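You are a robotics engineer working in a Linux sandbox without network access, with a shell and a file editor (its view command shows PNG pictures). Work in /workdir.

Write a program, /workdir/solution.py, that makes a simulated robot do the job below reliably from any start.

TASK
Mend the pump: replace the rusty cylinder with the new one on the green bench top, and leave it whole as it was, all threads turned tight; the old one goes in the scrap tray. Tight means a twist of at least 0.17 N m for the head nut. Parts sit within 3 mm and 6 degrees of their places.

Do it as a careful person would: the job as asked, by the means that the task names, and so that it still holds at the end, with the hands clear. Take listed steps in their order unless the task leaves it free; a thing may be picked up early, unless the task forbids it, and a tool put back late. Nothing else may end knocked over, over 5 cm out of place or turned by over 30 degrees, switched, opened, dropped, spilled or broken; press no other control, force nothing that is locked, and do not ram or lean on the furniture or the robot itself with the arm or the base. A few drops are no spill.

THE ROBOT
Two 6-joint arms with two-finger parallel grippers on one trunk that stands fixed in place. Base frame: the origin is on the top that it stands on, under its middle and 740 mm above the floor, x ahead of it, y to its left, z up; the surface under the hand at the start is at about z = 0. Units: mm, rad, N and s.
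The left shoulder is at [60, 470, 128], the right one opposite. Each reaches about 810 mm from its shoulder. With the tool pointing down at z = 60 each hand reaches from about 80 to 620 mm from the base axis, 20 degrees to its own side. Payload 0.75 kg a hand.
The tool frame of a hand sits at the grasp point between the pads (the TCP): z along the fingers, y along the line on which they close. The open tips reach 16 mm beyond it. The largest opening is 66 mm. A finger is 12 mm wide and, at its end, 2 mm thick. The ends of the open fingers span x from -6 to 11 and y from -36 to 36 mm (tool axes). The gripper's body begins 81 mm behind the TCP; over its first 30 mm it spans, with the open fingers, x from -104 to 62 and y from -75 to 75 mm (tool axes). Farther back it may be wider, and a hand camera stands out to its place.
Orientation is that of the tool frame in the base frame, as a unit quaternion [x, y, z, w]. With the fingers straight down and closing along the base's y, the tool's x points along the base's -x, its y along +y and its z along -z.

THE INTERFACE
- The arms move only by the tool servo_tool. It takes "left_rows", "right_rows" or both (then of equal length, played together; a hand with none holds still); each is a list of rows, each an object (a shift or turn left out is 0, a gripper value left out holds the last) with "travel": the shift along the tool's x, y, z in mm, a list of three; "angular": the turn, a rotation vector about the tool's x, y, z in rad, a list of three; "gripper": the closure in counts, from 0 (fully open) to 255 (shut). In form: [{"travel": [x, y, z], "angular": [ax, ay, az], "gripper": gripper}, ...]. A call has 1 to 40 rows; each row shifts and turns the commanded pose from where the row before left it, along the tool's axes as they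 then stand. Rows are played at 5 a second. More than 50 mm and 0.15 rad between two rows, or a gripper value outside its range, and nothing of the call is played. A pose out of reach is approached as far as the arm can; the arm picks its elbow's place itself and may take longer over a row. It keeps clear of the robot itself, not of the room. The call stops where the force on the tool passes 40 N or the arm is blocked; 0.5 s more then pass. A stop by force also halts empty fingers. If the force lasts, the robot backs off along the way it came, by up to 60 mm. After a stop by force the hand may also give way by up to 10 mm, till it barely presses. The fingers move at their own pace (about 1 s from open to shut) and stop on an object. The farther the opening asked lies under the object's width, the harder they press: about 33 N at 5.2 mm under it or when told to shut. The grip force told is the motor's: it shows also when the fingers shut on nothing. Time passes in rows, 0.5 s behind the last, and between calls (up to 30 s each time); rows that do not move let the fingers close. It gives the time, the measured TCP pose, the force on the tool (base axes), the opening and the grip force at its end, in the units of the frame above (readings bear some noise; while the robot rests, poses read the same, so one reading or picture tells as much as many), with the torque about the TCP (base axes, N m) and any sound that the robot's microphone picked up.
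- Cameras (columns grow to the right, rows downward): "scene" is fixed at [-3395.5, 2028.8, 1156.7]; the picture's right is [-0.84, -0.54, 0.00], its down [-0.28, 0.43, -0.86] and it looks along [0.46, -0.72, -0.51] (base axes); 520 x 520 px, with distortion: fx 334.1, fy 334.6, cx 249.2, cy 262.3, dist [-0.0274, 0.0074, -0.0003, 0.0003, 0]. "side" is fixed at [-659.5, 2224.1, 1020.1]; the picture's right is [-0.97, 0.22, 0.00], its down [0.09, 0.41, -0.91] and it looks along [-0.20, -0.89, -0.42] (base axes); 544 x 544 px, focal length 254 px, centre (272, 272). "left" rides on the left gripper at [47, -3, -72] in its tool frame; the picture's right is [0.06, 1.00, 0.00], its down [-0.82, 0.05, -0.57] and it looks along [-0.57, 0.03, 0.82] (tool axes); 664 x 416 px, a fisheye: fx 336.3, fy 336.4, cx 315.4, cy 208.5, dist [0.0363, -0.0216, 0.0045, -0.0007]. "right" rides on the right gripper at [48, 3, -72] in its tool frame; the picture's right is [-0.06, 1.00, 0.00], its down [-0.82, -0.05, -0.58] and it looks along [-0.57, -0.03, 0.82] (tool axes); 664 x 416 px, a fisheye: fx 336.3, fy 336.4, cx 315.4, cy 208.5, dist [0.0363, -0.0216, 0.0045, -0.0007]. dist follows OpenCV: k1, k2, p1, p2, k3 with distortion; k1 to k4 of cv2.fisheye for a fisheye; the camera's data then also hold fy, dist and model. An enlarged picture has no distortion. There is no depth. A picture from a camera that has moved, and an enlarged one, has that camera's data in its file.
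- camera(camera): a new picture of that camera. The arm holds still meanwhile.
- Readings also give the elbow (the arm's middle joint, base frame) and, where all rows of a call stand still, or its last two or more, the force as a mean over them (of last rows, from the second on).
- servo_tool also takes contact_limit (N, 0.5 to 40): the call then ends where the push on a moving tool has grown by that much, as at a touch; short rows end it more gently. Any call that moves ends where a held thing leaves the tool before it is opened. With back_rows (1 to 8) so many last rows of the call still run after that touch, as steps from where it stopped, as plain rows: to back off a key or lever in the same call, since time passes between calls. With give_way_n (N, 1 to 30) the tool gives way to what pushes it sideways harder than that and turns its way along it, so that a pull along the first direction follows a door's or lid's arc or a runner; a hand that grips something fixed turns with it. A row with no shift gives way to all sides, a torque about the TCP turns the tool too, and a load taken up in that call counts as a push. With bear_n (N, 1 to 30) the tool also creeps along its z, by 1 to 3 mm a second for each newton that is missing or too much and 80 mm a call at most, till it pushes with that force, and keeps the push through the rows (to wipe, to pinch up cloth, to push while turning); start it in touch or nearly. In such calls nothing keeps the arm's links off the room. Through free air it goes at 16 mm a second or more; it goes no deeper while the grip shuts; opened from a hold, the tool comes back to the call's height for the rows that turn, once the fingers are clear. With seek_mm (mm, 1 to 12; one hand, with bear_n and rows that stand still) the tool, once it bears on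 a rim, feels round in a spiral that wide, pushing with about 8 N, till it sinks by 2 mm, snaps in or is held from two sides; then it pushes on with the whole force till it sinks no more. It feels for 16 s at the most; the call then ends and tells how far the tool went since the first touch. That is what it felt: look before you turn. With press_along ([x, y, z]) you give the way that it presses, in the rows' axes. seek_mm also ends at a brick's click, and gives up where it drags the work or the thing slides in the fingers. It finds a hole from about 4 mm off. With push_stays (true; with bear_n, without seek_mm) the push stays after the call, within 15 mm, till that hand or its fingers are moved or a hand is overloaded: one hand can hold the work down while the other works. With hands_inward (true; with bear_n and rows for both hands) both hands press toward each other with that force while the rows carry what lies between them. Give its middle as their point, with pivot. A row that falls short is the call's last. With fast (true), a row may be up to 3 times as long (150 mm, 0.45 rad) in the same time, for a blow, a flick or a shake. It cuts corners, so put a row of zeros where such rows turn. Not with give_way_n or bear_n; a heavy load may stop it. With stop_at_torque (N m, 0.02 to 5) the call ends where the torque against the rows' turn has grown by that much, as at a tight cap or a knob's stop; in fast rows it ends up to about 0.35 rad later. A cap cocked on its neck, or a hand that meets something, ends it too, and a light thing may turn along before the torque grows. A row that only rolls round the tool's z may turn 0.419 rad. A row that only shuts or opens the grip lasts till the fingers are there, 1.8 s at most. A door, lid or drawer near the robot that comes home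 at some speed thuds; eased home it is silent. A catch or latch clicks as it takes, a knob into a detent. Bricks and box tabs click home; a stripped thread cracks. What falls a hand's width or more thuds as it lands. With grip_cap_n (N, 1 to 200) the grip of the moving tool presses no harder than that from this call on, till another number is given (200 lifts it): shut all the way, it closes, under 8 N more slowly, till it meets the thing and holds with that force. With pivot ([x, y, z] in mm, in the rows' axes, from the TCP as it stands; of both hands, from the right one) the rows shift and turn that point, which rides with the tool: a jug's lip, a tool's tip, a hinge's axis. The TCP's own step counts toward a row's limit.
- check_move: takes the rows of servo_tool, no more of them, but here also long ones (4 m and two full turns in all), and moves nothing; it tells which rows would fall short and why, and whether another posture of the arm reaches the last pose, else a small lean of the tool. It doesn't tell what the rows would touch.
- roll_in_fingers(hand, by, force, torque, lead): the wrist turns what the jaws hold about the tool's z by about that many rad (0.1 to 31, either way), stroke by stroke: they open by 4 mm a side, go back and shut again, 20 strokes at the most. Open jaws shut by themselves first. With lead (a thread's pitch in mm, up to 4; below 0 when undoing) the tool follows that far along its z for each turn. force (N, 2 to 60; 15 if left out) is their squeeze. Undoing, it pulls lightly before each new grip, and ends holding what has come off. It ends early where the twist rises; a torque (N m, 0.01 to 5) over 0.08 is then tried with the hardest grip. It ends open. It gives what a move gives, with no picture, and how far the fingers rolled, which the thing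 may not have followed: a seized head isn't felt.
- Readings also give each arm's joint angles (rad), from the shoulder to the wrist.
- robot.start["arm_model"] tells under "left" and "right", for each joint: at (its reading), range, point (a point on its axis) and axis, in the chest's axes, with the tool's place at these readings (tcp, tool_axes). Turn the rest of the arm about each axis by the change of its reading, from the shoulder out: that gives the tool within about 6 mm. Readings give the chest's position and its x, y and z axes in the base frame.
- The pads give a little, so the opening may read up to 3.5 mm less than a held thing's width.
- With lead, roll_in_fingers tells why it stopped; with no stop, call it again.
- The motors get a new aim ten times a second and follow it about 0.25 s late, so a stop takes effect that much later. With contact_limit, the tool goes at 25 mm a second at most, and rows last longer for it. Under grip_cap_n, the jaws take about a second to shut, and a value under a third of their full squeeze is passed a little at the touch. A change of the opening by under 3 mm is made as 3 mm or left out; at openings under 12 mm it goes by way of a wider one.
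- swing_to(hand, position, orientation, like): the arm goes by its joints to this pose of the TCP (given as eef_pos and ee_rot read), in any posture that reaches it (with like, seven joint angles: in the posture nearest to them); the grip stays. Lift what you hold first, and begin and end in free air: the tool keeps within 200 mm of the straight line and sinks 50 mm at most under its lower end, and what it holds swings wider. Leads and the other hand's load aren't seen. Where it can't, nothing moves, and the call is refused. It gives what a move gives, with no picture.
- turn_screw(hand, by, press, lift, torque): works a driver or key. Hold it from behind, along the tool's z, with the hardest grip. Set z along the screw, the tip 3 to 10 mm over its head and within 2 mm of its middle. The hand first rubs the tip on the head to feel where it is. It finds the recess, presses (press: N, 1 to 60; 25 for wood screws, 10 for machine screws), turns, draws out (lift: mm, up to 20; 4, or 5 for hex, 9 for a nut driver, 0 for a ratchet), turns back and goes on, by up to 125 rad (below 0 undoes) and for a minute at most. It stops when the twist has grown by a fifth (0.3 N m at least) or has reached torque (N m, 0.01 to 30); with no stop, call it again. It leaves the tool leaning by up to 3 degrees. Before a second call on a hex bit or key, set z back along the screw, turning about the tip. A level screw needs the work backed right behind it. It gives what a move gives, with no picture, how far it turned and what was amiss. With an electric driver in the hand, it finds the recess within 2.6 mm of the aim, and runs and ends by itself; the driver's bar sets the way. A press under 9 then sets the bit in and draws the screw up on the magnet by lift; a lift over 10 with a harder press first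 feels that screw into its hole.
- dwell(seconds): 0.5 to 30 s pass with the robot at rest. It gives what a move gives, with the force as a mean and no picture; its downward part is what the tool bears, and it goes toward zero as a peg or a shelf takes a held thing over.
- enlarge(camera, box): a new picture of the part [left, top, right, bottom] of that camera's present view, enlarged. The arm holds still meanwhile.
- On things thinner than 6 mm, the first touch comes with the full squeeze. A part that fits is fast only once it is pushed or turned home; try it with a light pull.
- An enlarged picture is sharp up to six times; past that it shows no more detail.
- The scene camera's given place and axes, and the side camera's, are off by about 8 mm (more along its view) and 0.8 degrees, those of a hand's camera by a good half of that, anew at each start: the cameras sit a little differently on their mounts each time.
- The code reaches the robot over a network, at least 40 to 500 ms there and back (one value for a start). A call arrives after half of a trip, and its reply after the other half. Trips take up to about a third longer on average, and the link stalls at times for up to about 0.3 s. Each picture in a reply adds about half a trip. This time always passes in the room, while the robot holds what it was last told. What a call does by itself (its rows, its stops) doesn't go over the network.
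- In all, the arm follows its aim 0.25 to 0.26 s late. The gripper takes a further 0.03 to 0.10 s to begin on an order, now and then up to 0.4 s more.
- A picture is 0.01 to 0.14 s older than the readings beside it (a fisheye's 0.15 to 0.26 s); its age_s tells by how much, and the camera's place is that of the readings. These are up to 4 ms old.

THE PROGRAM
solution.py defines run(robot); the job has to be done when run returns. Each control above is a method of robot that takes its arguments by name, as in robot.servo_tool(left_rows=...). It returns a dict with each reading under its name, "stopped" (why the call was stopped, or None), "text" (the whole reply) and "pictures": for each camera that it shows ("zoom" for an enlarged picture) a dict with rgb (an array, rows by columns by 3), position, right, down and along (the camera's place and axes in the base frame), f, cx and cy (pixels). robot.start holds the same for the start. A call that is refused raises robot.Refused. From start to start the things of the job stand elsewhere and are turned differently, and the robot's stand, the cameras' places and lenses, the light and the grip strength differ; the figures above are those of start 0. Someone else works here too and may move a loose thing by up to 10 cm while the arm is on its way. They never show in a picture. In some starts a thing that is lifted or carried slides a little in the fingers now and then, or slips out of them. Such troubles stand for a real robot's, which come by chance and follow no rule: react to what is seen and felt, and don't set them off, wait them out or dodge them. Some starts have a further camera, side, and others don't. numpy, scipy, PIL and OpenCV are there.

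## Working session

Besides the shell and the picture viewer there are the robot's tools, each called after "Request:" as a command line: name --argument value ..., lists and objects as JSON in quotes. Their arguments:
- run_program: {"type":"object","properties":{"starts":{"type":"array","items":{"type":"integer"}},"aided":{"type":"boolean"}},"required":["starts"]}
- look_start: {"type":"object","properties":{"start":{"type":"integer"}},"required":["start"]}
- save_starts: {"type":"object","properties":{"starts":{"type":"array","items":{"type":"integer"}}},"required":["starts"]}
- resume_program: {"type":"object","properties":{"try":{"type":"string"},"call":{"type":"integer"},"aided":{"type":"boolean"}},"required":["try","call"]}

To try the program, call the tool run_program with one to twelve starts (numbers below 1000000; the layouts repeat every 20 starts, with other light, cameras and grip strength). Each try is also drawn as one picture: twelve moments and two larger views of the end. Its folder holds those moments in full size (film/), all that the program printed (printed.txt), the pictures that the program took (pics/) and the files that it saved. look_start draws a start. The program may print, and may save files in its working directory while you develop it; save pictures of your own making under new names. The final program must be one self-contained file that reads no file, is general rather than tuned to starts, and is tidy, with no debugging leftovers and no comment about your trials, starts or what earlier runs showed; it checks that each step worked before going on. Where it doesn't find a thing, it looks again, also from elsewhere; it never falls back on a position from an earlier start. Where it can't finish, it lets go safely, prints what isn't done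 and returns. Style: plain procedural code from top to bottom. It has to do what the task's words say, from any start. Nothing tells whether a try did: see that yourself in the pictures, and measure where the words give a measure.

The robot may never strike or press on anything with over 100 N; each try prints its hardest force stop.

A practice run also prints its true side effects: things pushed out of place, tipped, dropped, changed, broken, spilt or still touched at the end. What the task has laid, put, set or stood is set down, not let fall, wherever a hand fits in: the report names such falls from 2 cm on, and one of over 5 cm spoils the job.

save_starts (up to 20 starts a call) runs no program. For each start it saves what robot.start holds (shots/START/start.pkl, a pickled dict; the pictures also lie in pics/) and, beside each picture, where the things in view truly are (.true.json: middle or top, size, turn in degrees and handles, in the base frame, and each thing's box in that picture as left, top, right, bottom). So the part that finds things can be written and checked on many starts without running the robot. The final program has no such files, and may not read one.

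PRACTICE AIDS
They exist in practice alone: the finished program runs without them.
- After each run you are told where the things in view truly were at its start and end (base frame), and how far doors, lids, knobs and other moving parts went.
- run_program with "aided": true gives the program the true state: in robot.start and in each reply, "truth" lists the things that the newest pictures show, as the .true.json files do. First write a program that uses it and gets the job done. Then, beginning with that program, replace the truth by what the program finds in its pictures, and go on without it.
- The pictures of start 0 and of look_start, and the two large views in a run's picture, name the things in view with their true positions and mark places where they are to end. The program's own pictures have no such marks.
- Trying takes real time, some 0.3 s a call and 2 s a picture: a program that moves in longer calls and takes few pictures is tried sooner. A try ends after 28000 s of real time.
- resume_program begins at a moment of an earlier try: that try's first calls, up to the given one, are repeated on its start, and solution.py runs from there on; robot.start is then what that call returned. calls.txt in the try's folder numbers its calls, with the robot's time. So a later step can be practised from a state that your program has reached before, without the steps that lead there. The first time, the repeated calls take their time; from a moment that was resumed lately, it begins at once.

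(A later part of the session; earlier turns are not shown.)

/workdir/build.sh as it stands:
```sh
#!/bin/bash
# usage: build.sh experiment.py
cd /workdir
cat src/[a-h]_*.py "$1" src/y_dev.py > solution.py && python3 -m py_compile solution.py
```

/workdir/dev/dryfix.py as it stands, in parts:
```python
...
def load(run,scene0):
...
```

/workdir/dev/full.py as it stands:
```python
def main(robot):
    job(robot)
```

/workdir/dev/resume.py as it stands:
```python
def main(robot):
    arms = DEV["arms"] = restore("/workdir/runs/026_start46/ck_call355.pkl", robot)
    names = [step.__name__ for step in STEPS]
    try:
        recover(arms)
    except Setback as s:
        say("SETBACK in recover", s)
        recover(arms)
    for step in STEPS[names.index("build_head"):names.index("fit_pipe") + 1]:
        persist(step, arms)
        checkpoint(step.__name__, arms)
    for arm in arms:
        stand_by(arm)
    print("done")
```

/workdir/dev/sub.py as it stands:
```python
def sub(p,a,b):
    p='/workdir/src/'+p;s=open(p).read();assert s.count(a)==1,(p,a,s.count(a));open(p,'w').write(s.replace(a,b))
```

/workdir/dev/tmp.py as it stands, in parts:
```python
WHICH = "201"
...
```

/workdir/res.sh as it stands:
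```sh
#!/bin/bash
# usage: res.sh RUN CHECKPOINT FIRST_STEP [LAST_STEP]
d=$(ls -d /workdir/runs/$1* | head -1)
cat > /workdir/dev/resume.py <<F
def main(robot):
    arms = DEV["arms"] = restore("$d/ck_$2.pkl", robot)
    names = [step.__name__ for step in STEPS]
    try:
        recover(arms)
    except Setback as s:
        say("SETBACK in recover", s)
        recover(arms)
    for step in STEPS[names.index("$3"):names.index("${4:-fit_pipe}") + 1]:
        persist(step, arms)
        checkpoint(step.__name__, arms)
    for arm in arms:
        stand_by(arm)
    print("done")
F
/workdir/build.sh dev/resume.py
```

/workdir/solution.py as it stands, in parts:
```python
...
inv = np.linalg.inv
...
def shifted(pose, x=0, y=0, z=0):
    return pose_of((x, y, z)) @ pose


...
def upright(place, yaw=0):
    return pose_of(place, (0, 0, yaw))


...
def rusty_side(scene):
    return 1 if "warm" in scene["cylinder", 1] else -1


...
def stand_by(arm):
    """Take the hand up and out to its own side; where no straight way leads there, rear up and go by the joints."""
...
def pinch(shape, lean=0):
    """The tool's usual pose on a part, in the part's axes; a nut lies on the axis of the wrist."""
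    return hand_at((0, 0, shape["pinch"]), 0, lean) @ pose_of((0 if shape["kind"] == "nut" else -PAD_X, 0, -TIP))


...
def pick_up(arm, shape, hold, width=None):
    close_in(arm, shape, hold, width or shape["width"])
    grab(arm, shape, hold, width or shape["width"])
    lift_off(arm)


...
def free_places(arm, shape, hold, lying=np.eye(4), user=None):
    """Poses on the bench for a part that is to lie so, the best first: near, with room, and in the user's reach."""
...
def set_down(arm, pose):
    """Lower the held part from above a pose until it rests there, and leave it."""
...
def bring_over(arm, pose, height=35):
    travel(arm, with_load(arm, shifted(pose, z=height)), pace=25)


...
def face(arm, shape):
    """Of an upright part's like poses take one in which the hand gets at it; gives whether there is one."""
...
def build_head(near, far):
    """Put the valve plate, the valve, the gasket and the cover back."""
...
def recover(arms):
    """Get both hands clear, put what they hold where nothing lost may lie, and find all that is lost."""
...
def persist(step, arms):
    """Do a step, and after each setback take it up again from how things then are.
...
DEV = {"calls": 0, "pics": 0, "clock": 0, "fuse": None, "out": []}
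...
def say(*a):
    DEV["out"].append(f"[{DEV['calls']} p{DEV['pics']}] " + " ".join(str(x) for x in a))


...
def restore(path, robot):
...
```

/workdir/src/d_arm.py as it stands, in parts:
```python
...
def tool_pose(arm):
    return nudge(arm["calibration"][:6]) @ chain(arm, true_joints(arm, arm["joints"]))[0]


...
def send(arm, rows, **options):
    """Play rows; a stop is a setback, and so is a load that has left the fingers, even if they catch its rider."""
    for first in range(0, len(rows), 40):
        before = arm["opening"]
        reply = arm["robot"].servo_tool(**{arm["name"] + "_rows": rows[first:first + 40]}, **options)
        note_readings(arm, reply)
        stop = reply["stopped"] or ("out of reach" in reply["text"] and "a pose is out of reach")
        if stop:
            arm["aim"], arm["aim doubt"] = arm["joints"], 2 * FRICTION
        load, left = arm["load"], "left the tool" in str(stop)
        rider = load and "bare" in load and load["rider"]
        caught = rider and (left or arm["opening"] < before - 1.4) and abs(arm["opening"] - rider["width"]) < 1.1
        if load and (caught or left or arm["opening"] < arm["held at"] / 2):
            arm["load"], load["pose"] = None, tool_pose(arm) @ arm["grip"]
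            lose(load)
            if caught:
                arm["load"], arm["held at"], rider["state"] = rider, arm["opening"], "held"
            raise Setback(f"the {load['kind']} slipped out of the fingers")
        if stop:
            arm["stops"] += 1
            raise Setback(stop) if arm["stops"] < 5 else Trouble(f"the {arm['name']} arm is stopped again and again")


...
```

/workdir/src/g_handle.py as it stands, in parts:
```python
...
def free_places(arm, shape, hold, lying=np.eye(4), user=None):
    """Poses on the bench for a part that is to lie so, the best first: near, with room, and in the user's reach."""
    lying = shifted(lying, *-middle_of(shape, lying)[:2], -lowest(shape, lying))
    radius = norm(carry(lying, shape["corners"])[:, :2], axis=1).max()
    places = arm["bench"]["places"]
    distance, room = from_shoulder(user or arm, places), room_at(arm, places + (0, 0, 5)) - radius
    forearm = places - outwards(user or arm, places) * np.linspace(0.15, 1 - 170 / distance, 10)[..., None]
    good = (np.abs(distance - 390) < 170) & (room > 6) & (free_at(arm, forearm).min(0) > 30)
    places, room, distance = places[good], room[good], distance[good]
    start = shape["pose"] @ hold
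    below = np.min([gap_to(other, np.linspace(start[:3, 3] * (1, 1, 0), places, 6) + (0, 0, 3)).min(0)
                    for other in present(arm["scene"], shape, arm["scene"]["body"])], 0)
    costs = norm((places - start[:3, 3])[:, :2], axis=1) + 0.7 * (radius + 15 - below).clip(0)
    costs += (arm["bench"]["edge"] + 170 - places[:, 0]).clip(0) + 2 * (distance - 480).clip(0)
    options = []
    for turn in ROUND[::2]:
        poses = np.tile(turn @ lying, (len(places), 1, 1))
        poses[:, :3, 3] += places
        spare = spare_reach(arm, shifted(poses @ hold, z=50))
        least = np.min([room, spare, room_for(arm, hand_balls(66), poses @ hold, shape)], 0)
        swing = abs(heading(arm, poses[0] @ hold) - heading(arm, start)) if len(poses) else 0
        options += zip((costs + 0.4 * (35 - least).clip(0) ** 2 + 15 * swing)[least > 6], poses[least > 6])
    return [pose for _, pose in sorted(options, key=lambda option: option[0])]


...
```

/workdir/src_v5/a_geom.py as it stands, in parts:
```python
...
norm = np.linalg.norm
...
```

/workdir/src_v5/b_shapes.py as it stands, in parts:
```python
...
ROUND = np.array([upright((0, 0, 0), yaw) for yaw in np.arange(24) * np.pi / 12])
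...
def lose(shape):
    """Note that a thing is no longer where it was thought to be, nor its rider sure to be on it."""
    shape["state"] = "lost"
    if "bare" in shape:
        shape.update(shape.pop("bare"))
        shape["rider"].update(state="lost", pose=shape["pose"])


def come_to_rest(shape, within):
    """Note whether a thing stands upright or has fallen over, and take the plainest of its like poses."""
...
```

```bash
cd /workdir; d=$(ls -d runs/*_start201 | tail -1); grep -vE "truth|locate|close in|found|CHECK" $d/dev.txt | cut -c1-150 | sed -n '20,100p'
```

```text
[37 p9] grab gasket 57.8
[40 p10]    grip left 0.95 175 gasket [-0.7  0.1 -0. ] [-0.1 -0.2 -0.1] at [-175.   160.2   29.2] 0.5
[42 p10]    press [ 0.4  0.4 -0.4] [-2.3 -0.4 -0.3] F [0.0, 0.7, 18.8] slack [  2  33  20  -2 -12   7] open 57.8
[44 p11]    grip left 0.93 175 gasket [ 0.1 -0.  -0.7] [ 0.8  0.4 -0. ] at [  7.1  93.9 225.5] 3.5
[44 p11] SLID 0.7394655327351103 57.8
[45 p11]    press [ 1.3  0.1 -5.4] [-2.5 -0.6 -0.2] F [-0.3, 1.9, 16.8] slack [ 3 35 15  1 -5  6] open 57.8
[47 p12]    grip left 0.87 175 gasket [-0.1  0.  -5.9] [-1.   0.5  0. ] at [  7.4  95.  224.2] 1.8
[47 p12] SLID 6.671540776251206 57.8
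[48 p12]    press [  1.6   0.3 -11.8] [-1.9 -0.7 -0.1] F [-0.7, 6.5, 14.9] slack [ 1 30 13  5 -7  2] open 52.9
[50 p13]    grip left 0.23 45 gasket [0. 0. 0.] [0. 0. 0.] at [  8.4  95.4 209.8] 1.8
[50 p13] SLID 6.671540776251206 52.9
[51 p13]    press [  2.5   0.8 -15.7] [-2.  -0.6  0.3] F [0.0, 6.5, 14.0] slack [ 6 32 11  3 -7 -1] open 52.1
[53 p14]    grip left 0.26 51 gasket [0. 0. 0.] [0. 0. 0.] at [  8.3  95.6 205.9] 2.2
[53 p14] SLID 6.671540776251206 52.1
[54 p14]    press [  2.9   0.8 -19.3] [-2.  -0.7  0.6] F [-0.7, 7.0, 14.3] slack [ 5 32 11  5 -8 -6] open 51.6
[56 p15]    grip left 0.15 29 gasket [0. 0. 0.] [0. 0. 0.] at [ 10.   96.2 204. ] 2.0
[56 p15] SLID 6.671540776251206 51.6
[58 p16]    grip left 0.13 26 gasket [0. 0. 0.] [0. 0. 0.] at [103.4 309.6 312. ] 0.8
[61 p17]    grip left 0.17 33 gasket [0. 0. 0.] [0. 0. 0.] at [167.5 443.1  33.2] 1.1
[63 p17]    press [-1.2  0.  -0.1] [0.  0.2 0.3] F [-2.2, -0.2, 13.1] slack [  0   8   0   1 -11  -7] open 51.6
[67 p18]    spot left 0.94 177 gasket [ 1.4  0.9 -0.4] [-0. -0.  1.] at [170.2 445.7   0. ]
[67 p18] LAID
[70 p19]    spot left 0.97 180 gasket [-0.3 -0.1 -0.5] [-0.  -0.  -0.1] at [169.9 445.6  -0.5]
[72 p20]    spot left 0.91 171 gasket [-0.1  0.3 -0.1] [-0.2 -0.   0.1] at [169.7 446.   -0.6]
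[76 p20] grab gasket 57.8
[79 p21]    grip left 0.96 177 gasket [-0.4  0.9  0.2] [-0.1 -0.2  0.1] at [170.9 446.   30. ] 0.3
[80 p21]   ! servo_tool  ['heard: thud']
[80 p21] SETBACK step the gasket slipped out of the fingers
[93 p25]   guess gasket 4 0.52 0.06 [-169. -214.   19.] 27
[103 p28] closely gasket 3 0.06 0.03 [-167. -215.   31.] 92
[103 p28]   guess gasket 4 0.39 0.08 [-38.  98. 147.] 70
[103 p28]   guess gasket 4 0.31 0.06 [-35.  99. 170.] 34
[103 p28]   guess gasket 4 0.27 0.06 [-27.  86. 154.] 40
[103 p28]   guess gasket 4 0.33 0.11 [-173.  -73.   39.] 30
[103 p28]   guess gasket 4 0.21 0.05 [-42. 100. 113.] 54
[103 p28]   guess gasket 4 0.20 0.05 [ 17. 127. 175.] 47
[105 p29]    grip left 0.91 170 cover [ 0.7 -0.8  9. ] [-0.1  0.1 -0. ] at [101.4 310.1 293.8] 0.5
[108 p30]    grip left 0.95 175 cover [ 0.  0. -0.] [-0.  0. -0.] at [170.4 440.1  32.4] 1.2
[110 p30]    press [1.9 0.3 4. ] [ 0.2 -0.5 -0.1] F [-8.6, 2.0, 19.0] slack [ -1  18   8   4 -17  -3] open 55.6
[114 p31]    spot left 0.59 107 cover [ 1.6  1.2 -0.9] [-0.3  0.1  0.4] at [174.2 446.6  -0.5]
[126 p35]   guess gasket 4 0.52 0.19 [ 44. -79. 213.] 174
[136 p38] closely gasket 3 0.38 0.15 [ 43. -80. 193.] 47
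[136 p38]   guess gasket 4 0.46 0.23 [ 29. -70. 213.] 6
[136 p38]   guess gasket 4 0.44 0.15 [ 15. -89. 206.] 169
[136 p38]   guess gasket 4 0.40 0.26 [  7.  28. 218.] 5
[136 p38]   guess gasket 4 0.40 0.16 [ 21. -97. 206.] 17
[136 p38]   guess gasket 4 0.34 0.11 [ 39. -86. 215.] 37
[136 p38]   guess gasket 4 0.33 0.20 [-25.  67. 157.] 14
[136 p38]   guess gasket 4 0.32 0.20 [ 36.  32. 220.] 9
[136 p38]   guess gasket 4 0.28 0.15 [-34.  28. 146.] 15
[136 p38]   guess gasket 4 0.31 0.21 [ 44.  96. 224.] 5
[136 p38]   guess gasket 4 0.28 0.17 [ 51.  70. 222.] 5
[136 p38]   guess gasket 4 0.25 0.14 [-30.  97. 164.] 16
[136 p38]   guess gasket 4 0.22 0.14 [ 21. 129. 176.] 15
[139 p38] set right cover left width 55.5 pick 0.0 set 0.0 tilt 0.0 to 0.0 [125. 580.  -4.] fails 0.0
[141 p39]    spot left 0.62 109 cover [ 0.1 -0.4  0.3] [-0.3  0.1 -0.2] at [174.4 446.2  -0.2]
[143 p40]    spot left 0.44 81 cover [0. 0. 0.] [0. 0. 0.] at [174.4 446.2  -0.2]
[143 p40] SETBACK step the cover is not where it was
[156 p44]   guess cover 4 0.70 0.47 [173. 447.  15.] 5
[165 p47] closely cover 3 0.81 0.54 [173. 446.  15.] 6
[178 p51]   guess gasket 4 0.74 0.19 [ -3. -66. 161.] 38
[188 p54] closely gasket 3 0.83 0.16 [ -5. -73. 126.] 99
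[188 p54]   guess gasket 4 0.59 0.19 [  27. -105.  207.] 150
[197 p57] closely gasket 3 0.60 0.06 [ 17. -94. 184.] 89
[197 p57]   guess gasket 4 0.56 0.14 [  45. -109.  203.] 147
[197 p57]   guess gasket 4 0.57 0.07 [ -10. -128.  188.] 30
[206 p60] closely gasket 3 0.45 0.22 [  -6. -113.  222.] 34
[206 p60]   guess gasket 4 0.47 0.14 [  36. -103.  205.] 29
[206 p60]   guess gasket 4 0.47 0.09 [  19. -120.  195.] 26
[206 p60]   guess gasket 4 0.60 0.01 [  -9. -141.  104.] 143
[206 p60]   guess gasket 4 0.40 0.10 [ 30. -79. 221.] 31
[206 p60]   guess gasket 4 0.36 0.21 [ 58.  75. 223.] 5
[206 p60]   guess gasket 4 0.35 0.24 [ 31.  72. 223.] 5
[206 p60]   guess gasket 4 0.29 0.14 [-36.  88. 155.] 22
[206 p60]   guess gasket 4 0.33 0.23 [ 15.  56. 222.] 5
[206 p60]   guess gasket 4 0.33 0.22 [ 49.  95. 225.] 5
[206 p60]   guess gasket 4 0.25 0.12 [-24.  97. 180.] 70
[206 p60]   guess gasket 4 0.30 0.18 [-17.  59. 154.] 16
[209 p60] set right cover left width 55.5 pick 0.0 set 0.0 tilt 0.0 to 0.0 [125. 580.  -4.] fails 0.0
[211 p61]    spot left 0.54 95 cover [0. 0. 0.] [0. 0. 0.] at [173.1 446.    0.4]
[211 p61] SETBACK step the cover is not where it was
```

```bash
cd /workdir; cat runs/0[3-6]*/dev.txt | grep -E "closely (plate|cover|gasket|cylinder|pipe|nut|valve|tray)" | awk '{k=$4; if ($6>0.55 && $7>0.22 && ($NF<12 || $NF>168)) a[k]=a[k]" "$NF} END {for (k in a) print k, a[k]}'; grep -n "come_to_rest" src/*.py
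```

```text
pipe  0 1
nut  3 4 2 0 3 3
gasket  0 0 9 0 0 0 0 0 0 0 0 1
plate  1 0 1 0 0 0 0 5 4 0 180 1 0 1 0
cylinder  0 180 0 180 0 180 180 0 180
cover  0 0 0 180 0 2 0 2 0 6 6 6 6 6 6 6 6
valve  0 1 1 1 1 1 1 4 7 0 0
src/b_shapes.py:187:def come_to_rest(shape, within):
src/f_tfind.py:141:            come_to_rest(shape, 0.11)
src/f_tfind.py:183:        come_to_rest(shape, 0.2)
src/g_handle.py:164:        come_to_rest(load, np.pi if load["kind"] == "pipe" and lowest(load) > CYLINDER_Z else 0.3)
```

```bash
cd /workdir/dev; python3 - <<'E'
from sub import sub
sub('f_tfind.py','come_to_rest(shape, 0.11)','come_to_rest(shape, 0.05 if shape.get("width", 0) > 50 else 0.11)')
sub('d_arm.py','''        before = arm["opening"]
''','''        start, before = tool_pose(arm), arm["opening"]
''')
sub('d_arm.py','''            lose(load)
            if caught:
''','''            load["trail"] = np.linspace(load["pose"] if left else start, load["pose"], 12)[:, :3, 3] * (1, 1, 0)
            lose(load)
            if caught:
''')
sub('g_handle.py','''    options = []
    for turn in ROUND[::2]:
''','''    for other in arm["scene"].values():
        if other["state"] == "lost" and "trail" in other:
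            costs += 4 * (radius + 100 - norm(places[:, None] - other["trail"], axis=2).min(1)).clip(0)
    options = []
    for turn in ROUND[::2]:
''')
E
cd ..; grep -n "CHECKPOINT" runs/066_start201/dev.txt | head -4; sed -n '/^def free_places/,/^def deliverable/p' src/g_handle.py
```

```text
56:[80 p21] CHECKPOINT call80
93:[143 p40] CHECKPOINT call143
124:[211 p61] CHECKPOINT call211
145:[261 p77] CHECKPOINT call261
def free_places(arm, shape, hold, lying=np.eye(4), user=None):
    """Poses on the bench for a part that is to lie so, the best first: near, with room, and in the user's reach."""
    lying = shifted(lying, *-middle_of(shape, lying)[:2], -lowest(shape, lying))
    radius = norm(carry(lying, shape["corners"])[:, :2], axis=1).max()
    places = arm["bench"]["places"]
    distance, room = from_shoulder(user or arm, places), room_at(arm, places + (0, 0, 5)) - radius
    forearm = places - outwards(user or arm, places) * np.linspace(0.15, 1 - 170 / distance, 10)[..., None]
    good = (np.abs(distance - 390) < 170) & (room > 6) & (free_at(arm, forearm).min(0) > 30)
    places, room, distance = places[good], room[good], distance[good]
    start = shape["pose"] @ hold
    below = np.min([gap_to(other, np.linspace(start[:3, 3] * (1, 1, 0), places, 6) + (0, 0, 3)).min(0)
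                    for other in present(arm["scene"], shape, arm["scene"]["body"])], 0)
    costs = norm((places - start[:3, 3])[:, :2], axis=1) + 0.7 * (radius + 15 - below).clip(0)
    costs += (arm["bench"]["edge"] + 170 - places[:, 0]).clip(0) + 2 * (distance - 480).clip(0)
    for other in arm["scene"].values():
        if other["state"] == "lost" and "trail" in other:
            costs += 4 * (radius + 100 - norm(places[:, None] - other["trail"], axis=2).min(1)).clip(0)
    options = []
    for turn in ROUND[::2]:
        poses = np.tile(turn @ lying, (len(places), 1, 1))
        poses[:, :3, 3] += places
        spare = spare_reach(arm, shifted(poses @ hold, z=50))
        least = np.min([room, spare, room_for(arm, hand_balls(66), poses @ hold, shape)], 0)
        swing = abs(heading(arm, poses[0] @ hold) - heading(arm, start)) if len(poses) else 0
        options += zip((costs + 0.4 * (35 - least).clip(0) ** 2 + 15 * swing)[least > 6], poses[least > 6])
    return [pose for _, pose in sorted(options, key=lambda option: option[0])]


def deliverable(arm, shape, hold, pose):
```

```bash
cd /workdir; ./res.sh 066_start201 call143 build_head build_head
```

```text
(no output)
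```

Request:
resume_program --try "066_start201" --call 381

```text
start 201: the program ran to its end; ended at 1288 s after 136 calls; force stops 0; side effects: pump head0 on the floor; picture: runs/067_start201/film.png
truly, at the start (base frame, mm): cylinder middle [179.0, -219.0, 25.0], turned 48.0 degrees; valve plate middle [125.0, 125.0, 154.0], turned -90.0 degrees; head gasket middle [125.0, 125.0, 160.0], turned -90.0 degrees; head cover middle [125.0, 125.0, 176.0], turned -90.0 degrees; cylinder middle [125.0, -65.0, 125.0], turned -90.0 degrees; valve plate middle [125.0, -65.0, 154.0], turned -90.0 degrees; head gasket middle [125.0, -65.0, 160.0], turned -90.0 degrees; head cover middle [125.0, -65.0, 175.0], turned -90.0 degrees; copper pipe middle [125.0, 30.0, 203.0], turned -90.0 degrees; head nut middle [164.0, 125.0, 194.0], turned -90.0 degrees; rusty cylinder middle [125.0, 125.0, 125.0], turned -90.0 degrees; pump scrap top [213.0, 317.0, 4.0], turned -95.0 degrees; leaflet middle [339.0, -265.0, 133.0], turned -90.0 degrees; scrap tray middle [213.0, 317.0, 13.0], turned -95.0 degrees
truly, at the end (base frame, mm): cylinder middle [125.0, 124.0, 125.0], turned 35.0 degrees; valve plate middle [265.0, 25.0, 4.0], turned -30.0 degrees; head gasket middle [295.0, 474.0, 2.0], turned -151.0 degrees; head cover middle [-528.0, 50.0, -712.0], turned -70.0 degrees; cylinder middle [125.0, -65.0, 125.0], turned -90.0 degrees; valve plate middle [125.0, -65.0, 154.0], turned -90.0 degrees; head gasket middle [125.0, -65.0, 160.0], turned -90.0 degrees; head cover middle [125.0, -65.0, 175.0], turned -90.0 degrees; copper pipe middle [125.0, -65.0, 189.0], turned -180.0 degrees; head nut middle [278.0, 127.0, 10.0], turned -176.0 degrees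; head nut middle [310.0, 189.0, 10.0], turned 122.0 degrees; head nut middle [86.0, -65.0, 194.0], turned -90.0 degrees; head nut middle [164.0, -65.0, 194.0], turned -90.0 degrees; rusty cylinder middle [215.0, 316.0, 29.0], turned -90.0 degrees; pump scrap top [213.0, 317.0, 4.0], turned -95.0 degrees; leaflet middle [339.0, -265.0, 133.0], turned -90.0 degrees
EXC Trouble('the cover is not found')
```

```bash
cd /workdir; d=$(ls -d runs/*_start201 | tail -1); grep -vE "truth|locate|close in|found|CHECK|guess gasket 4 0.[0-4]" $d/dev.txt | cut -c1-150 | head -40; ./res.sh 066_start201 call80 build_head build_head; python3 - <<'E'
s=open('/workdir/dev/resume.py').read()
s=s.replace("    names =","    g = arms[0]['scene']['gasket', 1]; g['trail'] = np.linspace((170, 446, 0), g['pose'][:3, 3] * (1, 1, 0), 12)\n    names =")
open('/workdir/dev/tmp.py','w').write(s)
E
./build.sh dev/tmp.py
```

```text
[13 p4]   guess cover 4 0.44 0.05 [  4. 141. 164.] 41
[13 p4]   guess cover 4 0.41 0.18 [ 90. 319.  31.] 146
[13 p4]   guess cover 4 0.29 0.15 [155. 440.  29.] 101
[13 p4]   guess cover 4 0.24 0.12 [215. 442.  30.] 89
[13 p4]   guess cover 4 0.23 0.12 [205. 462.  25.] 90
[13 p4]   guess cover 4 0.26 0.16 [204. 463.  25.] 91
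[25 p8]   guess cover 4 0.46 0.15 [ 87. 255.  14.] 177
[25 p8]   guess cover 4 0.29 0.12 [ 86. 244.  29.] 78
[25 p8]   guess cover 4 0.27 0.11 [ 28. 114. 148.] 18
[25 p8]   guess cover 4 0.29 0.14 [ 87. 253.  30.] 138
[37 p12]   guess cover 4 0.47 0.11 [ 18.  69. 204.] 47
[37 p12]   guess cover 4 0.42 0.13 [ 23.  94. 170.] 36
[37 p12]   guess cover 4 0.42 0.10 [  7.  75. 185.] 36
[37 p12]   guess cover 4 0.41 0.17 [-45. 158. 154.] 4
[37 p12]   guess cover 4 0.40 0.12 [ 47.  62. 173.] 46
[37 p12]   guess cover 4 0.30 0.09 [-75. 114. 147.] 8
[37 p12]   guess cover 4 0.31 0.13 [-114.  136.  177.] 2
[37 p12]   guess cover 4 0.31 0.16 [-78. 149. 173.] 9
[37 p12]   guess cover 4 0.31 0.17 [-127.  246.   33.] 155
[37 p12]   guess cover 4 0.31 0.18 [-169.  249.   37.] 23
[37 p12]   guess cover 4 0.30 0.17 [-194.  290.   26.] 25
[37 p12]   guess cover 4 0.26 0.13 [-140.  258.   26.] 157
[37 p12]   guess cover 4 0.28 0.16 [-185.  319.   30.] 25
[51 p16]   guess cover 4 0.50 0.17 [112.  -1.  36.] 71
[60 p19] closely cover 3 0.40 0.23 [128.  -2.  29.] 103
[60 p19]   guess cover 4 0.43 0.09 [ 17. 101. 131.] 65
[60 p19]   guess cover 4 0.39 0.22 [222. -92.  32.] 81
[60 p19]   guess cover 4 0.39 0.24 [199. -91.  36.] 98
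[60 p19]   guess cover 4 0.35 0.09 [ 35. 117. 173.] 81
[60 p19]   guess cover 4 0.37 0.19 [192. -92.  32.] 80
[60 p19]   guess cover 4 0.22 0.11 [ 98.  36. 195.] 0
[72 p23]   guess cover 4 0.57 0.24 [-272. -675.   36.] 72
[72 p23] closely cover 0 0.58 0.26 [-281. -682.   58.] 72
[72 p23]   guess cover 4 0.43 0.19 [-166. -257.   53.] 108
[72 p23]   guess cover 4 0.40 0.11 [ -83. -322.   40.] 29
[72 p23]   guess cover 4 0.38 0.13 [ 27.  63. 149.] 44
[72 p23]   guess cover 4 0.37 0.17 [-38. 107. 171.] 40
[72 p23]   guess cover 4 0.28 0.07 [  5.  90. 142.] 35
[72 p23]   guess cover 4 0.18 0.05 [-42. 107. 136.] 51
[72 p23]   guess cover 4 0.28 0.11 [-30.  98. 160.] 26
```

Request:
resume_program --try "066_start201" --call 318

```text
start 201: the program ran to its end; ended at 2403 s after 661 calls; force stops 0; side effects: pump head0 on the floor; picture: runs/068_start201/film.png
truly, at the start (base frame, mm): cylinder middle [179.0, -219.0, 25.0], turned 48.0 degrees; valve plate middle [125.0, 125.0, 154.0], turned -90.0 degrees; head gasket middle [125.0, 125.0, 160.0], turned -90.0 degrees; head cover middle [125.0, 125.0, 176.0], turned -90.0 degrees; cylinder middle [125.0, -65.0, 125.0], turned -90.0 degrees; valve plate middle [125.0, -65.0, 154.0], turned -90.0 degrees; head gasket middle [125.0, -65.0, 160.0], turned -90.0 degrees; head cover middle [125.0, -65.0, 175.0], turned -90.0 degrees; copper pipe middle [125.0, 30.0, 203.0], turned -90.0 degrees; head nut middle [164.0, 125.0, 194.0], turned -90.0 degrees; rusty cylinder middle [125.0, 125.0, 125.0], turned -90.0 degrees; pump scrap top [213.0, 317.0, 4.0], turned -95.0 degrees; leaflet middle [339.0, -265.0, 133.0], turned -90.0 degrees; scrap tray middle [213.0, 317.0, 13.0], turned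 -95.0 degrees
truly, at the end (base frame, mm): cylinder middle [125.0, 125.0, 125.0], turned 34.0 degrees; valve plate middle [125.0, 124.0, 154.0], turned -90.0 degrees; outlet valve middle [125.0, 125.0, 161.0], turned -90.0 degrees; head gasket middle [124.0, 125.0, 160.0], turned -90.0 degrees; head cover middle [-415.0, 397.0, -726.0], turned -3.0 degrees; cylinder middle [125.0, -65.0, 125.0], turned -90.0 degrees; valve plate middle [125.0, -65.0, 154.0], turned -90.0 degrees; head gasket middle [125.0, -65.0, 160.0], turned -90.0 degrees; head cover middle [125.0, -65.0, 175.0], turned -90.0 degrees; copper pipe middle [125.0, -65.0, 189.0], turned -180.0 degrees; head nut middle [278.0, 127.0, 10.0], turned -176.0 degrees; head nut middle [310.0, 189.0, 10.0], turned 122.0 degrees; head nut middle [86.0, -65.0, 194.0], turned -90.0 degrees; head nut middle [164.0, -65.0, 194.0], turned -90.0 degrees; rusty cylinder middle [215.0, 316.0, 29.0], turned -90.0 degrees; pump scrap top [213.0, 317.0, 4.0], turned -95.0 degrees
Setback: the plate is not where it was.
Setback: the plate is not where it was.
Setback: the plate is not where it was.
Setback: the plate is not where it was.
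Setback: the plate is not where it was.
EXC Trouble('the plate is not found')
```

```bash
cd /workdir; d=$(ls -d runs/*_start201 | tail -1); grep -vE "truth|locate|close in|found|CHECK|guess gasket 4 0.[0-4]" $d/dev.txt | cut -c1-150 | head -30
```

```text
[6 p1]   ! servo_tool  ['heard: thud, thud, thud']
[13 p4]   guess gasket 4 0.83 0.13 [ -80. -620.   10.] 19
[13 p4] closely gasket 0 0.83 0.13 [ -69. -621.   14.] 161
[13 p4]   guess gasket 4 0.83 0.13 [ -33. -600.   19.] 18
[13 p4] closely gasket 0 0.83 0.13 [ -58. -620.   15.] 162
[14 p5]    grip left 0.34 62 cover [0. 0. 0.] [0. 0. 0.] at [165.7  10.  216.6] 8.5
[17 p6]    grip left 0.34 61 cover [0. 0. 0.] [0. 0. 0.] at [198.   -3.1  29.5] 0.6
[19 p6]    press [-1.7  0.8  0.3] [ 0.   0.  -0.2] F [-5.8, 9.1, 1.1] slack [-2  8 -7  0 -2  2] open 57.8
[23 p7]    spot left 0.18 35 cover [0. 0. 0.] [0. 0. 0.] at [198.5  -4.8  -3.1]
[23 p7] SETBACK in recover the cover is not where it was
[36 p11]   guess cover 4 0.51 0.30 [ 152. -187.   55.] 66
[40 p12] closely cover 1 0.43 0.19 [ 149. -193.   46.] 114
[40 p12]   guess cover 4 0.61 0.13 [-13.  27. 142.] 37
[50 p15] closely cover 3 0.45 0.18 [-14.  28. 121.] 147
[50 p15]   guess cover 4 0.61 0.11 [ -5.  54. 163.] 37
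[59 p18] closely cover 3 0.52 0.32 [  0.  94. 148.] 0
[59 p18]   guess cover 4 0.44 0.16 [48. -7. 47.] 80
[59 p18]   guess cover 4 0.43 0.21 [ 141. -133.   25.] 122
[59 p18]   guess cover 4 0.49 0.04 [ -3.  97. 146.] 48
[59 p18]   guess cover 4 0.42 0.23 [192.  10.  29.] 101
[59 p18]   guess cover 4 0.41 0.14 [ 50. -41.  36.] 80
[59 p18]   guess cover 4 0.34 0.20 [ 309. -107.   25.] 124
[73 p22]   guess cover 4 0.48 0.11 [ -8. -98. 195.] 0
[73 p22]   guess cover 4 0.42 0.21 [ 131. -264.   23.] 98
[73 p22]   guess cover 4 0.41 0.12 [ 45. -67. 195.] 0
[73 p22]   guess cover 4 0.40 0.11 [ 37. -81. 195.] 179
[73 p22]   guess cover 4 0.35 0.10 [ 12. -83. 195.] 1
[73 p22]   guess cover 4 0.34 0.09 [ 32. -80. 194.] 3
[73 p22]   guess cover 4 0.26 0.10 [121.  58. 176.] 2
[73 p22]   guess cover 4 0.24 0.12 [ 295. -132.   52.] 123
```

```bash
cd /workdir; wc -l runs/066_start201/calls.txt; head -3 runs/066_start201/calls.txt; tail -2 runs/066_start201/calls.txt; head -3 runs/067_start201/calls.txt;  tail -2 runs/067_start201/calls.txt; python3 - <<'E'
import pickle
for r in ('066','067','068'):
    L=pickle.load(open(f'/workdir/runs/{r}_start201/log.pkl','rb'))
    C=[x for x in L if x['kind']=='call']
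    for x in (C[:2]+([C[79],C[142]] if r=='066' else [])):
        print(r,x['call'],x['name'],x['reply'].get('clock'),x['reply'].get('left_eef_pos'),x['reply'].get('left_grip_width'))
E
grep -E "^(80|143|318|381) " runs/066_start201/calls.txt
```

```text
672 runs/066_start201/calls.txt
1 2.8 s servo_tool
2 5.6 s servo_tool
3 8.9 s servo_tool
671 1718.7 s servo_tool
672 1718.9 s camera
1 2.8 s servo_tool
2 5.6 s servo_tool
3 8.9 s servo_tool
516 1287.0 s servo_tool
517 1287.3 s camera
066 1 servo_tool 588.0 [226.5, 331.2, 320.8] 65.6
066 2 check_move None None None
066 80 servo_tool 756.6 [126.8, 122.8, 224.2] 55.6
066 143 camera None None None
067 1 servo_tool 923.8 [227.5, 328.1, 317.9] 65.9
067 2 check_move None None None
068 1 servo_tool 760.2 [224.9, 330.1, 320.1] 57.8
068 2 check_move None None None
80 234.8 s servo_tool
143 396.0 s servo_tool
318 756.6 s servo_tool
381 919.1 s camera
```

```bash
cd /workdir; cat > dev/thalf.py <<'E'
def main(robot):
    arms = DEV["arms"] = restore(f"/workdir/runs/054_start{WHICH}/ck_fit_cylinder.pkl", robot)
    DEV["arm"] = arms[0]
    for arm in arms:
        stand_by(arm)
    near = sorted(arms, key=lambda arm: arm["side"] != rusty_side(arm["scene"]))[0]
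    scene = near["scene"]
    gasket, cover = scene["gasket", near["side"]], scene["cover", near["side"]]
    pose = gasket["pose"]
    lose(gasket)
    cover["state"] = "loose"
    face(near, cover)
    pick_up(near, cover, pinch(cover))
    place = pose @ upright((12, 36, -1), -0.16)
    bring_over(near, place)
    try:
        set_down(near, place)
    except Setback as s:
        say("SETBACK", s)
    say("HALF ON")
    try:
        recover(arms)
    except Setback as s:
        say("SETBACK in recover", s)
    persist(lambda near, far: (recover(arms), build_head(near, far)), arms)
    for arm in arms:
        stand_by(arm)
    print("done")
E
(echo 'WHICH = "214"'; cat dev/thalf.py) > dev/tmp.py; ./build.sh dev/tmp.py; python3 - <<'E'
exec(open('/workdir/solution.py').read())
arms=restore('/workdir/runs/066_start201/ck_call80.pkl',None); arm=arms[0]
g=arm['scene']['gasket',1]; load=arm['load']; load['pose']=shifted(load['pose'],101,215,70)
print([p[:3,3] for p in free_places(arm,load,inv(arm['grip']))[:3]])
g['trail']=np.linspace((170,446,0),g['pose'][:3,3]*(1,1,0),12)
print([p[:3,3] for p in free_places(arm,load,inv(arm['grip']))[:200:20]])
E
```

```text
[array([170., 430.,  -4.]), array([185., 430.,  -4.]), array([170., 445.,  -4.])]
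[array([110., 595.,  -4.]), array([185., 595.,  -4.]), array([215., 250.,  -4.]), array([170., 580.,  -4.]), array([200., 580.,  -4.]), array([215., 265.,  -4.]), array([170., 565.,  -4.]), array([230.,  55.,  -4.]), array([ 95., 610.,  -4.]), array([200., 565.,  -4.])]
```

Request:
resume_program --try "054_start214" --call 232

```text
start 214: the program ran to its end; ended at 923 s after 208 calls; force stops 0; side effects: none; picture: runs/069_start214/film.png
truly, at the start (base frame, mm): cylinder middle [70.0, -255.0, 25.0], turned 145.0 degrees; valve plate middle [125.0, 125.0, 154.0], turned -90.0 degrees; head gasket middle [125.0, 125.0, 160.0], turned -90.0 degrees; head cover middle [125.0, 125.0, 176.0], turned -90.0 degrees; cylinder middle [125.0, -65.0, 125.0], turned -90.0 degrees; valve plate middle [125.0, -65.0, 154.0], turned -90.0 degrees; head gasket middle [125.0, -65.0, 160.0], turned -90.0 degrees; head cover middle [125.0, -65.0, 175.0], turned -90.0 degrees; copper pipe middle [125.0, 30.0, 203.0], turned -90.0 degrees; head nut middle [86.0, 125.0, 194.0], turned -90.0 degrees; head nut middle [164.0, 125.0, 194.0], turned -90.0 degrees; head nut middle [86.0, -65.0, 194.0], turned -90.0 degrees; head nut middle [164.0, -65.0, 194.0], turned -90.0 degrees; rusty cylinder middle [125.0, 125.0, 125.0], turned -90.0 degrees; pump scrap top [283.0, 216.0, 4.0], turned -81.0 degrees; scrap tray middle [283.0, 216.0, 13.0], turned -81.0 degrees
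truly, at the end (base frame, mm): cylinder middle [125.0, 125.0, 125.0], turned 179.0 degrees; valve plate middle [126.0, 124.0, 154.0], turned -90.0 degrees; head gasket middle [125.0, 126.0, 160.0], turned -90.0 degrees; head cover middle [126.0, 125.0, 176.0], turned -90.0 degrees; cylinder middle [125.0, -65.0, 125.0], turned -90.0 degrees; valve plate middle [125.0, -65.0, 154.0], turned -90.0 degrees; head gasket middle [125.0, -65.0, 160.0], turned -90.0 degrees; head cover middle [125.0, -65.0, 175.0], turned -90.0 degrees; copper pipe middle [126.0, -66.0, 189.0], turned 179.0 degrees; head nut middle [-17.0, 159.0, 10.0], turned 32.0 degrees; head nut middle [314.0, 102.0, 10.0], turned -54.0 degrees; head nut middle [86.0, -65.0, 194.0], turned -90.0 degrees; head nut middle [164.0, -65.0, 194.0], turned -90.0 degrees; rusty cylinder middle [281.0, 215.0, 29.0], turned -90.0 degrees; leaflet middle [330.0, -208.0, 133.0], turned -94.0 degrees; scrap tray middle [283.0, 216.0, 13.0], turned -81.0 degrees
Setback: the plate slipped out of the fingers.
done
```

```bash
cd /workdir; d=$(ls -d runs/*_start214 | tail -1); grep -vE "truth|locate|close in|found|CHECK|guess gasket 4 0.[0-4]" $d/dev.txt | cut -c1-150 | head -40
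```

```text
[4 p1]    spot left 0.98 173 cover [-0.   0.1 -0.4] [ 0.   0.1 -0. ] at [117.7 325.    0.2]
[6 p2]    spot left 0.96 173 cover [ 0.9 -0.1  0. ] [-0.  -0.1  0.4] at [118.7 324.9   0.2]
[11 p2] grab cover 55.8
[14 p3]    grip left 0.94 170 cover [0.4 0.1 0.1] [-0.2 -0.1  0.2] at [118.1 326.   29.7] 0.3
[16 p4]    grip left 0.92 166 cover [-0. -0. -0.] [-0.  0. -0.] at [132.5 359.8  35.7] 0.3
[18 p4]    press [ 0.5 -0.5  0.3] [-0.1 -0.1 -0.2] F [1.6, -0.9, 10.1] slack [ 0  6  4 -2 -8  5] open 55.8
[22 p5]    spot left 0.66 116 cover [ 0.4  1.3 -0.7] [-0.3 -0.1  0.2] at [130.9 361.8  -1. ]
[22 p5] HALF ON
[36 p9]   guess gasket 4 0.75 0.38 [119. 325.   1.] 3
[45 p12] closely gasket 3 0.86 0.38 [118. 325.   3.] 0
[49 p13]    spot left 0.98 116 plate [-0.7 -0.2  0.2] [ 0.  0. -0.] at [-170.2  235.1    0.1]
[49 p13]    spot left 0.85 61 valve [ 0. -0. -0.] [0. 0. 0.] at [-170.1  235.1    0.1]
[51 p14]    spot left 0.98 116 plate [ 0.2 -0.4  0.3] [-0.  -0.   0.1] at [-170.   234.7    0.4]
[51 p14]    spot left 0.88 63 valve [-0.   0.   0.2] [ 0. -0.  0.] at [-170.   234.8    0.6]
[56 p14] grab plate 55.5
[59 p15]    grip left 0.85 96 plate [0.3 0.2 0.2] [ 0.6 -0.1 -0.1] at [-170.5  236.2   28.3] 0.6
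[60 p15]   ! servo_tool stopped in row 6 (left hand): the held thing left the tool; the commanded pose is now the measured one []
[60 p15] SETBACK <lambda> the plate slipped out of the fingers
[73 p19]   guess plate 4 0.66 0.44 [-170.  234.    6.] 0
[82 p22] closely plate 3 0.82 0.54 [-171.  234.    4.] 0
[91 p25]    spot left 0.73 153 valve [-0.1  1.2 -0. ] [-0. -0. -0.] at [-171.   234.7   -0. ]
[95 p26]    spot left 0.99 117 plate [ 0.4  1.3 -0.4] [-0.1 -0.1 -0. ] at [-170.6  234.8   -0.4]
[95 p26]    spot left 0.88 63 valve [-0.   0.3 -0.1] [0. 0. 0.] at [-170.6  235.1   -0.5]
[97 p27]    spot left 0.97 114 plate [-0.2 -0.5  0.5] [-0.2 -0.1  0. ] at [-170.8  234.3    0.1]
[97 p27]    spot left 0.93 67 valve [-0.   0.2  0.1] [ 0. -0.  0.] at [-170.8  234.6    0.2]
[100 p27] grab plate 55.5
[103 p28]    grip left 0.97 112 plate [-0.3  0.2  0.2] [ 0.2 -0.1 -0.4] at [-171.7  236.    29.3] 0.6
[106 p29]    grip left 0.93 110 plate [ 0.1 -0.  -0.1] [-0. -0. -0.] at [  1.3  94.3 212.8] 0.4
[108 p30]    grip left 0.93 109 plate [-0.  0.  0.] [-0.1 -0.   0. ] at [ -1.3  96.1 196.6] 0.2
[111 p30]   above [-1.2  0.8 -0.2] [ 0.3  0.1 -0. ]
[112 p30]    press [ 0.   0.1 -0.4] [ 0.  -0.1 -0.2] F [-0.6, 1.6, -2.6] slack [-1  0  2  1 -2  2] open 55.5
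[113 p31]    grip left 0.92 108 plate [-0.  0.  0.] [ 0.  0. -0.] at [  0.1  95.1 188.6] 0.1
[114 p31]    press [ 0.6  0.1 -0.2] [-0.1  0.2  0.1] F [-1.3, -2.6, -0.6] slack [ 4  0  2 -3 -2  3] open 55.5
[115 p31]    press [ 1.  -0.1 -0.9] [0.  0.1 0. ] F [0.6, 0.8, -2.1] slack [ 3 -2  2 -1 -1  3] open 55.5
[116 p31]    press [ 0.5 -0.2  0.2] [-0.  -0.1 -0.1] F [-0.1, 2.6, 4.7] slack [  0   1   9   1 -10   1] open 55.5
[120 p32]    spot left 0.99 107 plate [ 0.7 -0.7  0. ] [-0.1 -0.1  0. ] at [  0.7  94.3 150. ]
[120 p32]    spot left 0.93 67 valve [ 0.2  0.2 -0.6] [ 0. -0. -0.] at [  0.8  94.6 149.4]
[123 p32] set right cover left width 55.5 pick -7.0 set -8.0 tilt 1.0 to 0.0 [155. 475.  -4.] fails 0.0
[125 p33]    spot left 0.71 122 cover [ 0.5 -0.2  0.4] [-0.2 -0.   0. ] at [131.5 361.6  -0.6]
[127 p34]    spot left 0.57 101 cover [-0.8  0.1 -0.6] [-0.4 -0.1 -0.1] at [130.7 361.7  -1.2]
```

```bash
cd /workdir; ./build.sh dev/full.py; ls -la solution.py
```

```text
-rw-r--r-- 1 agent agent 104737 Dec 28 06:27 solution.py
```

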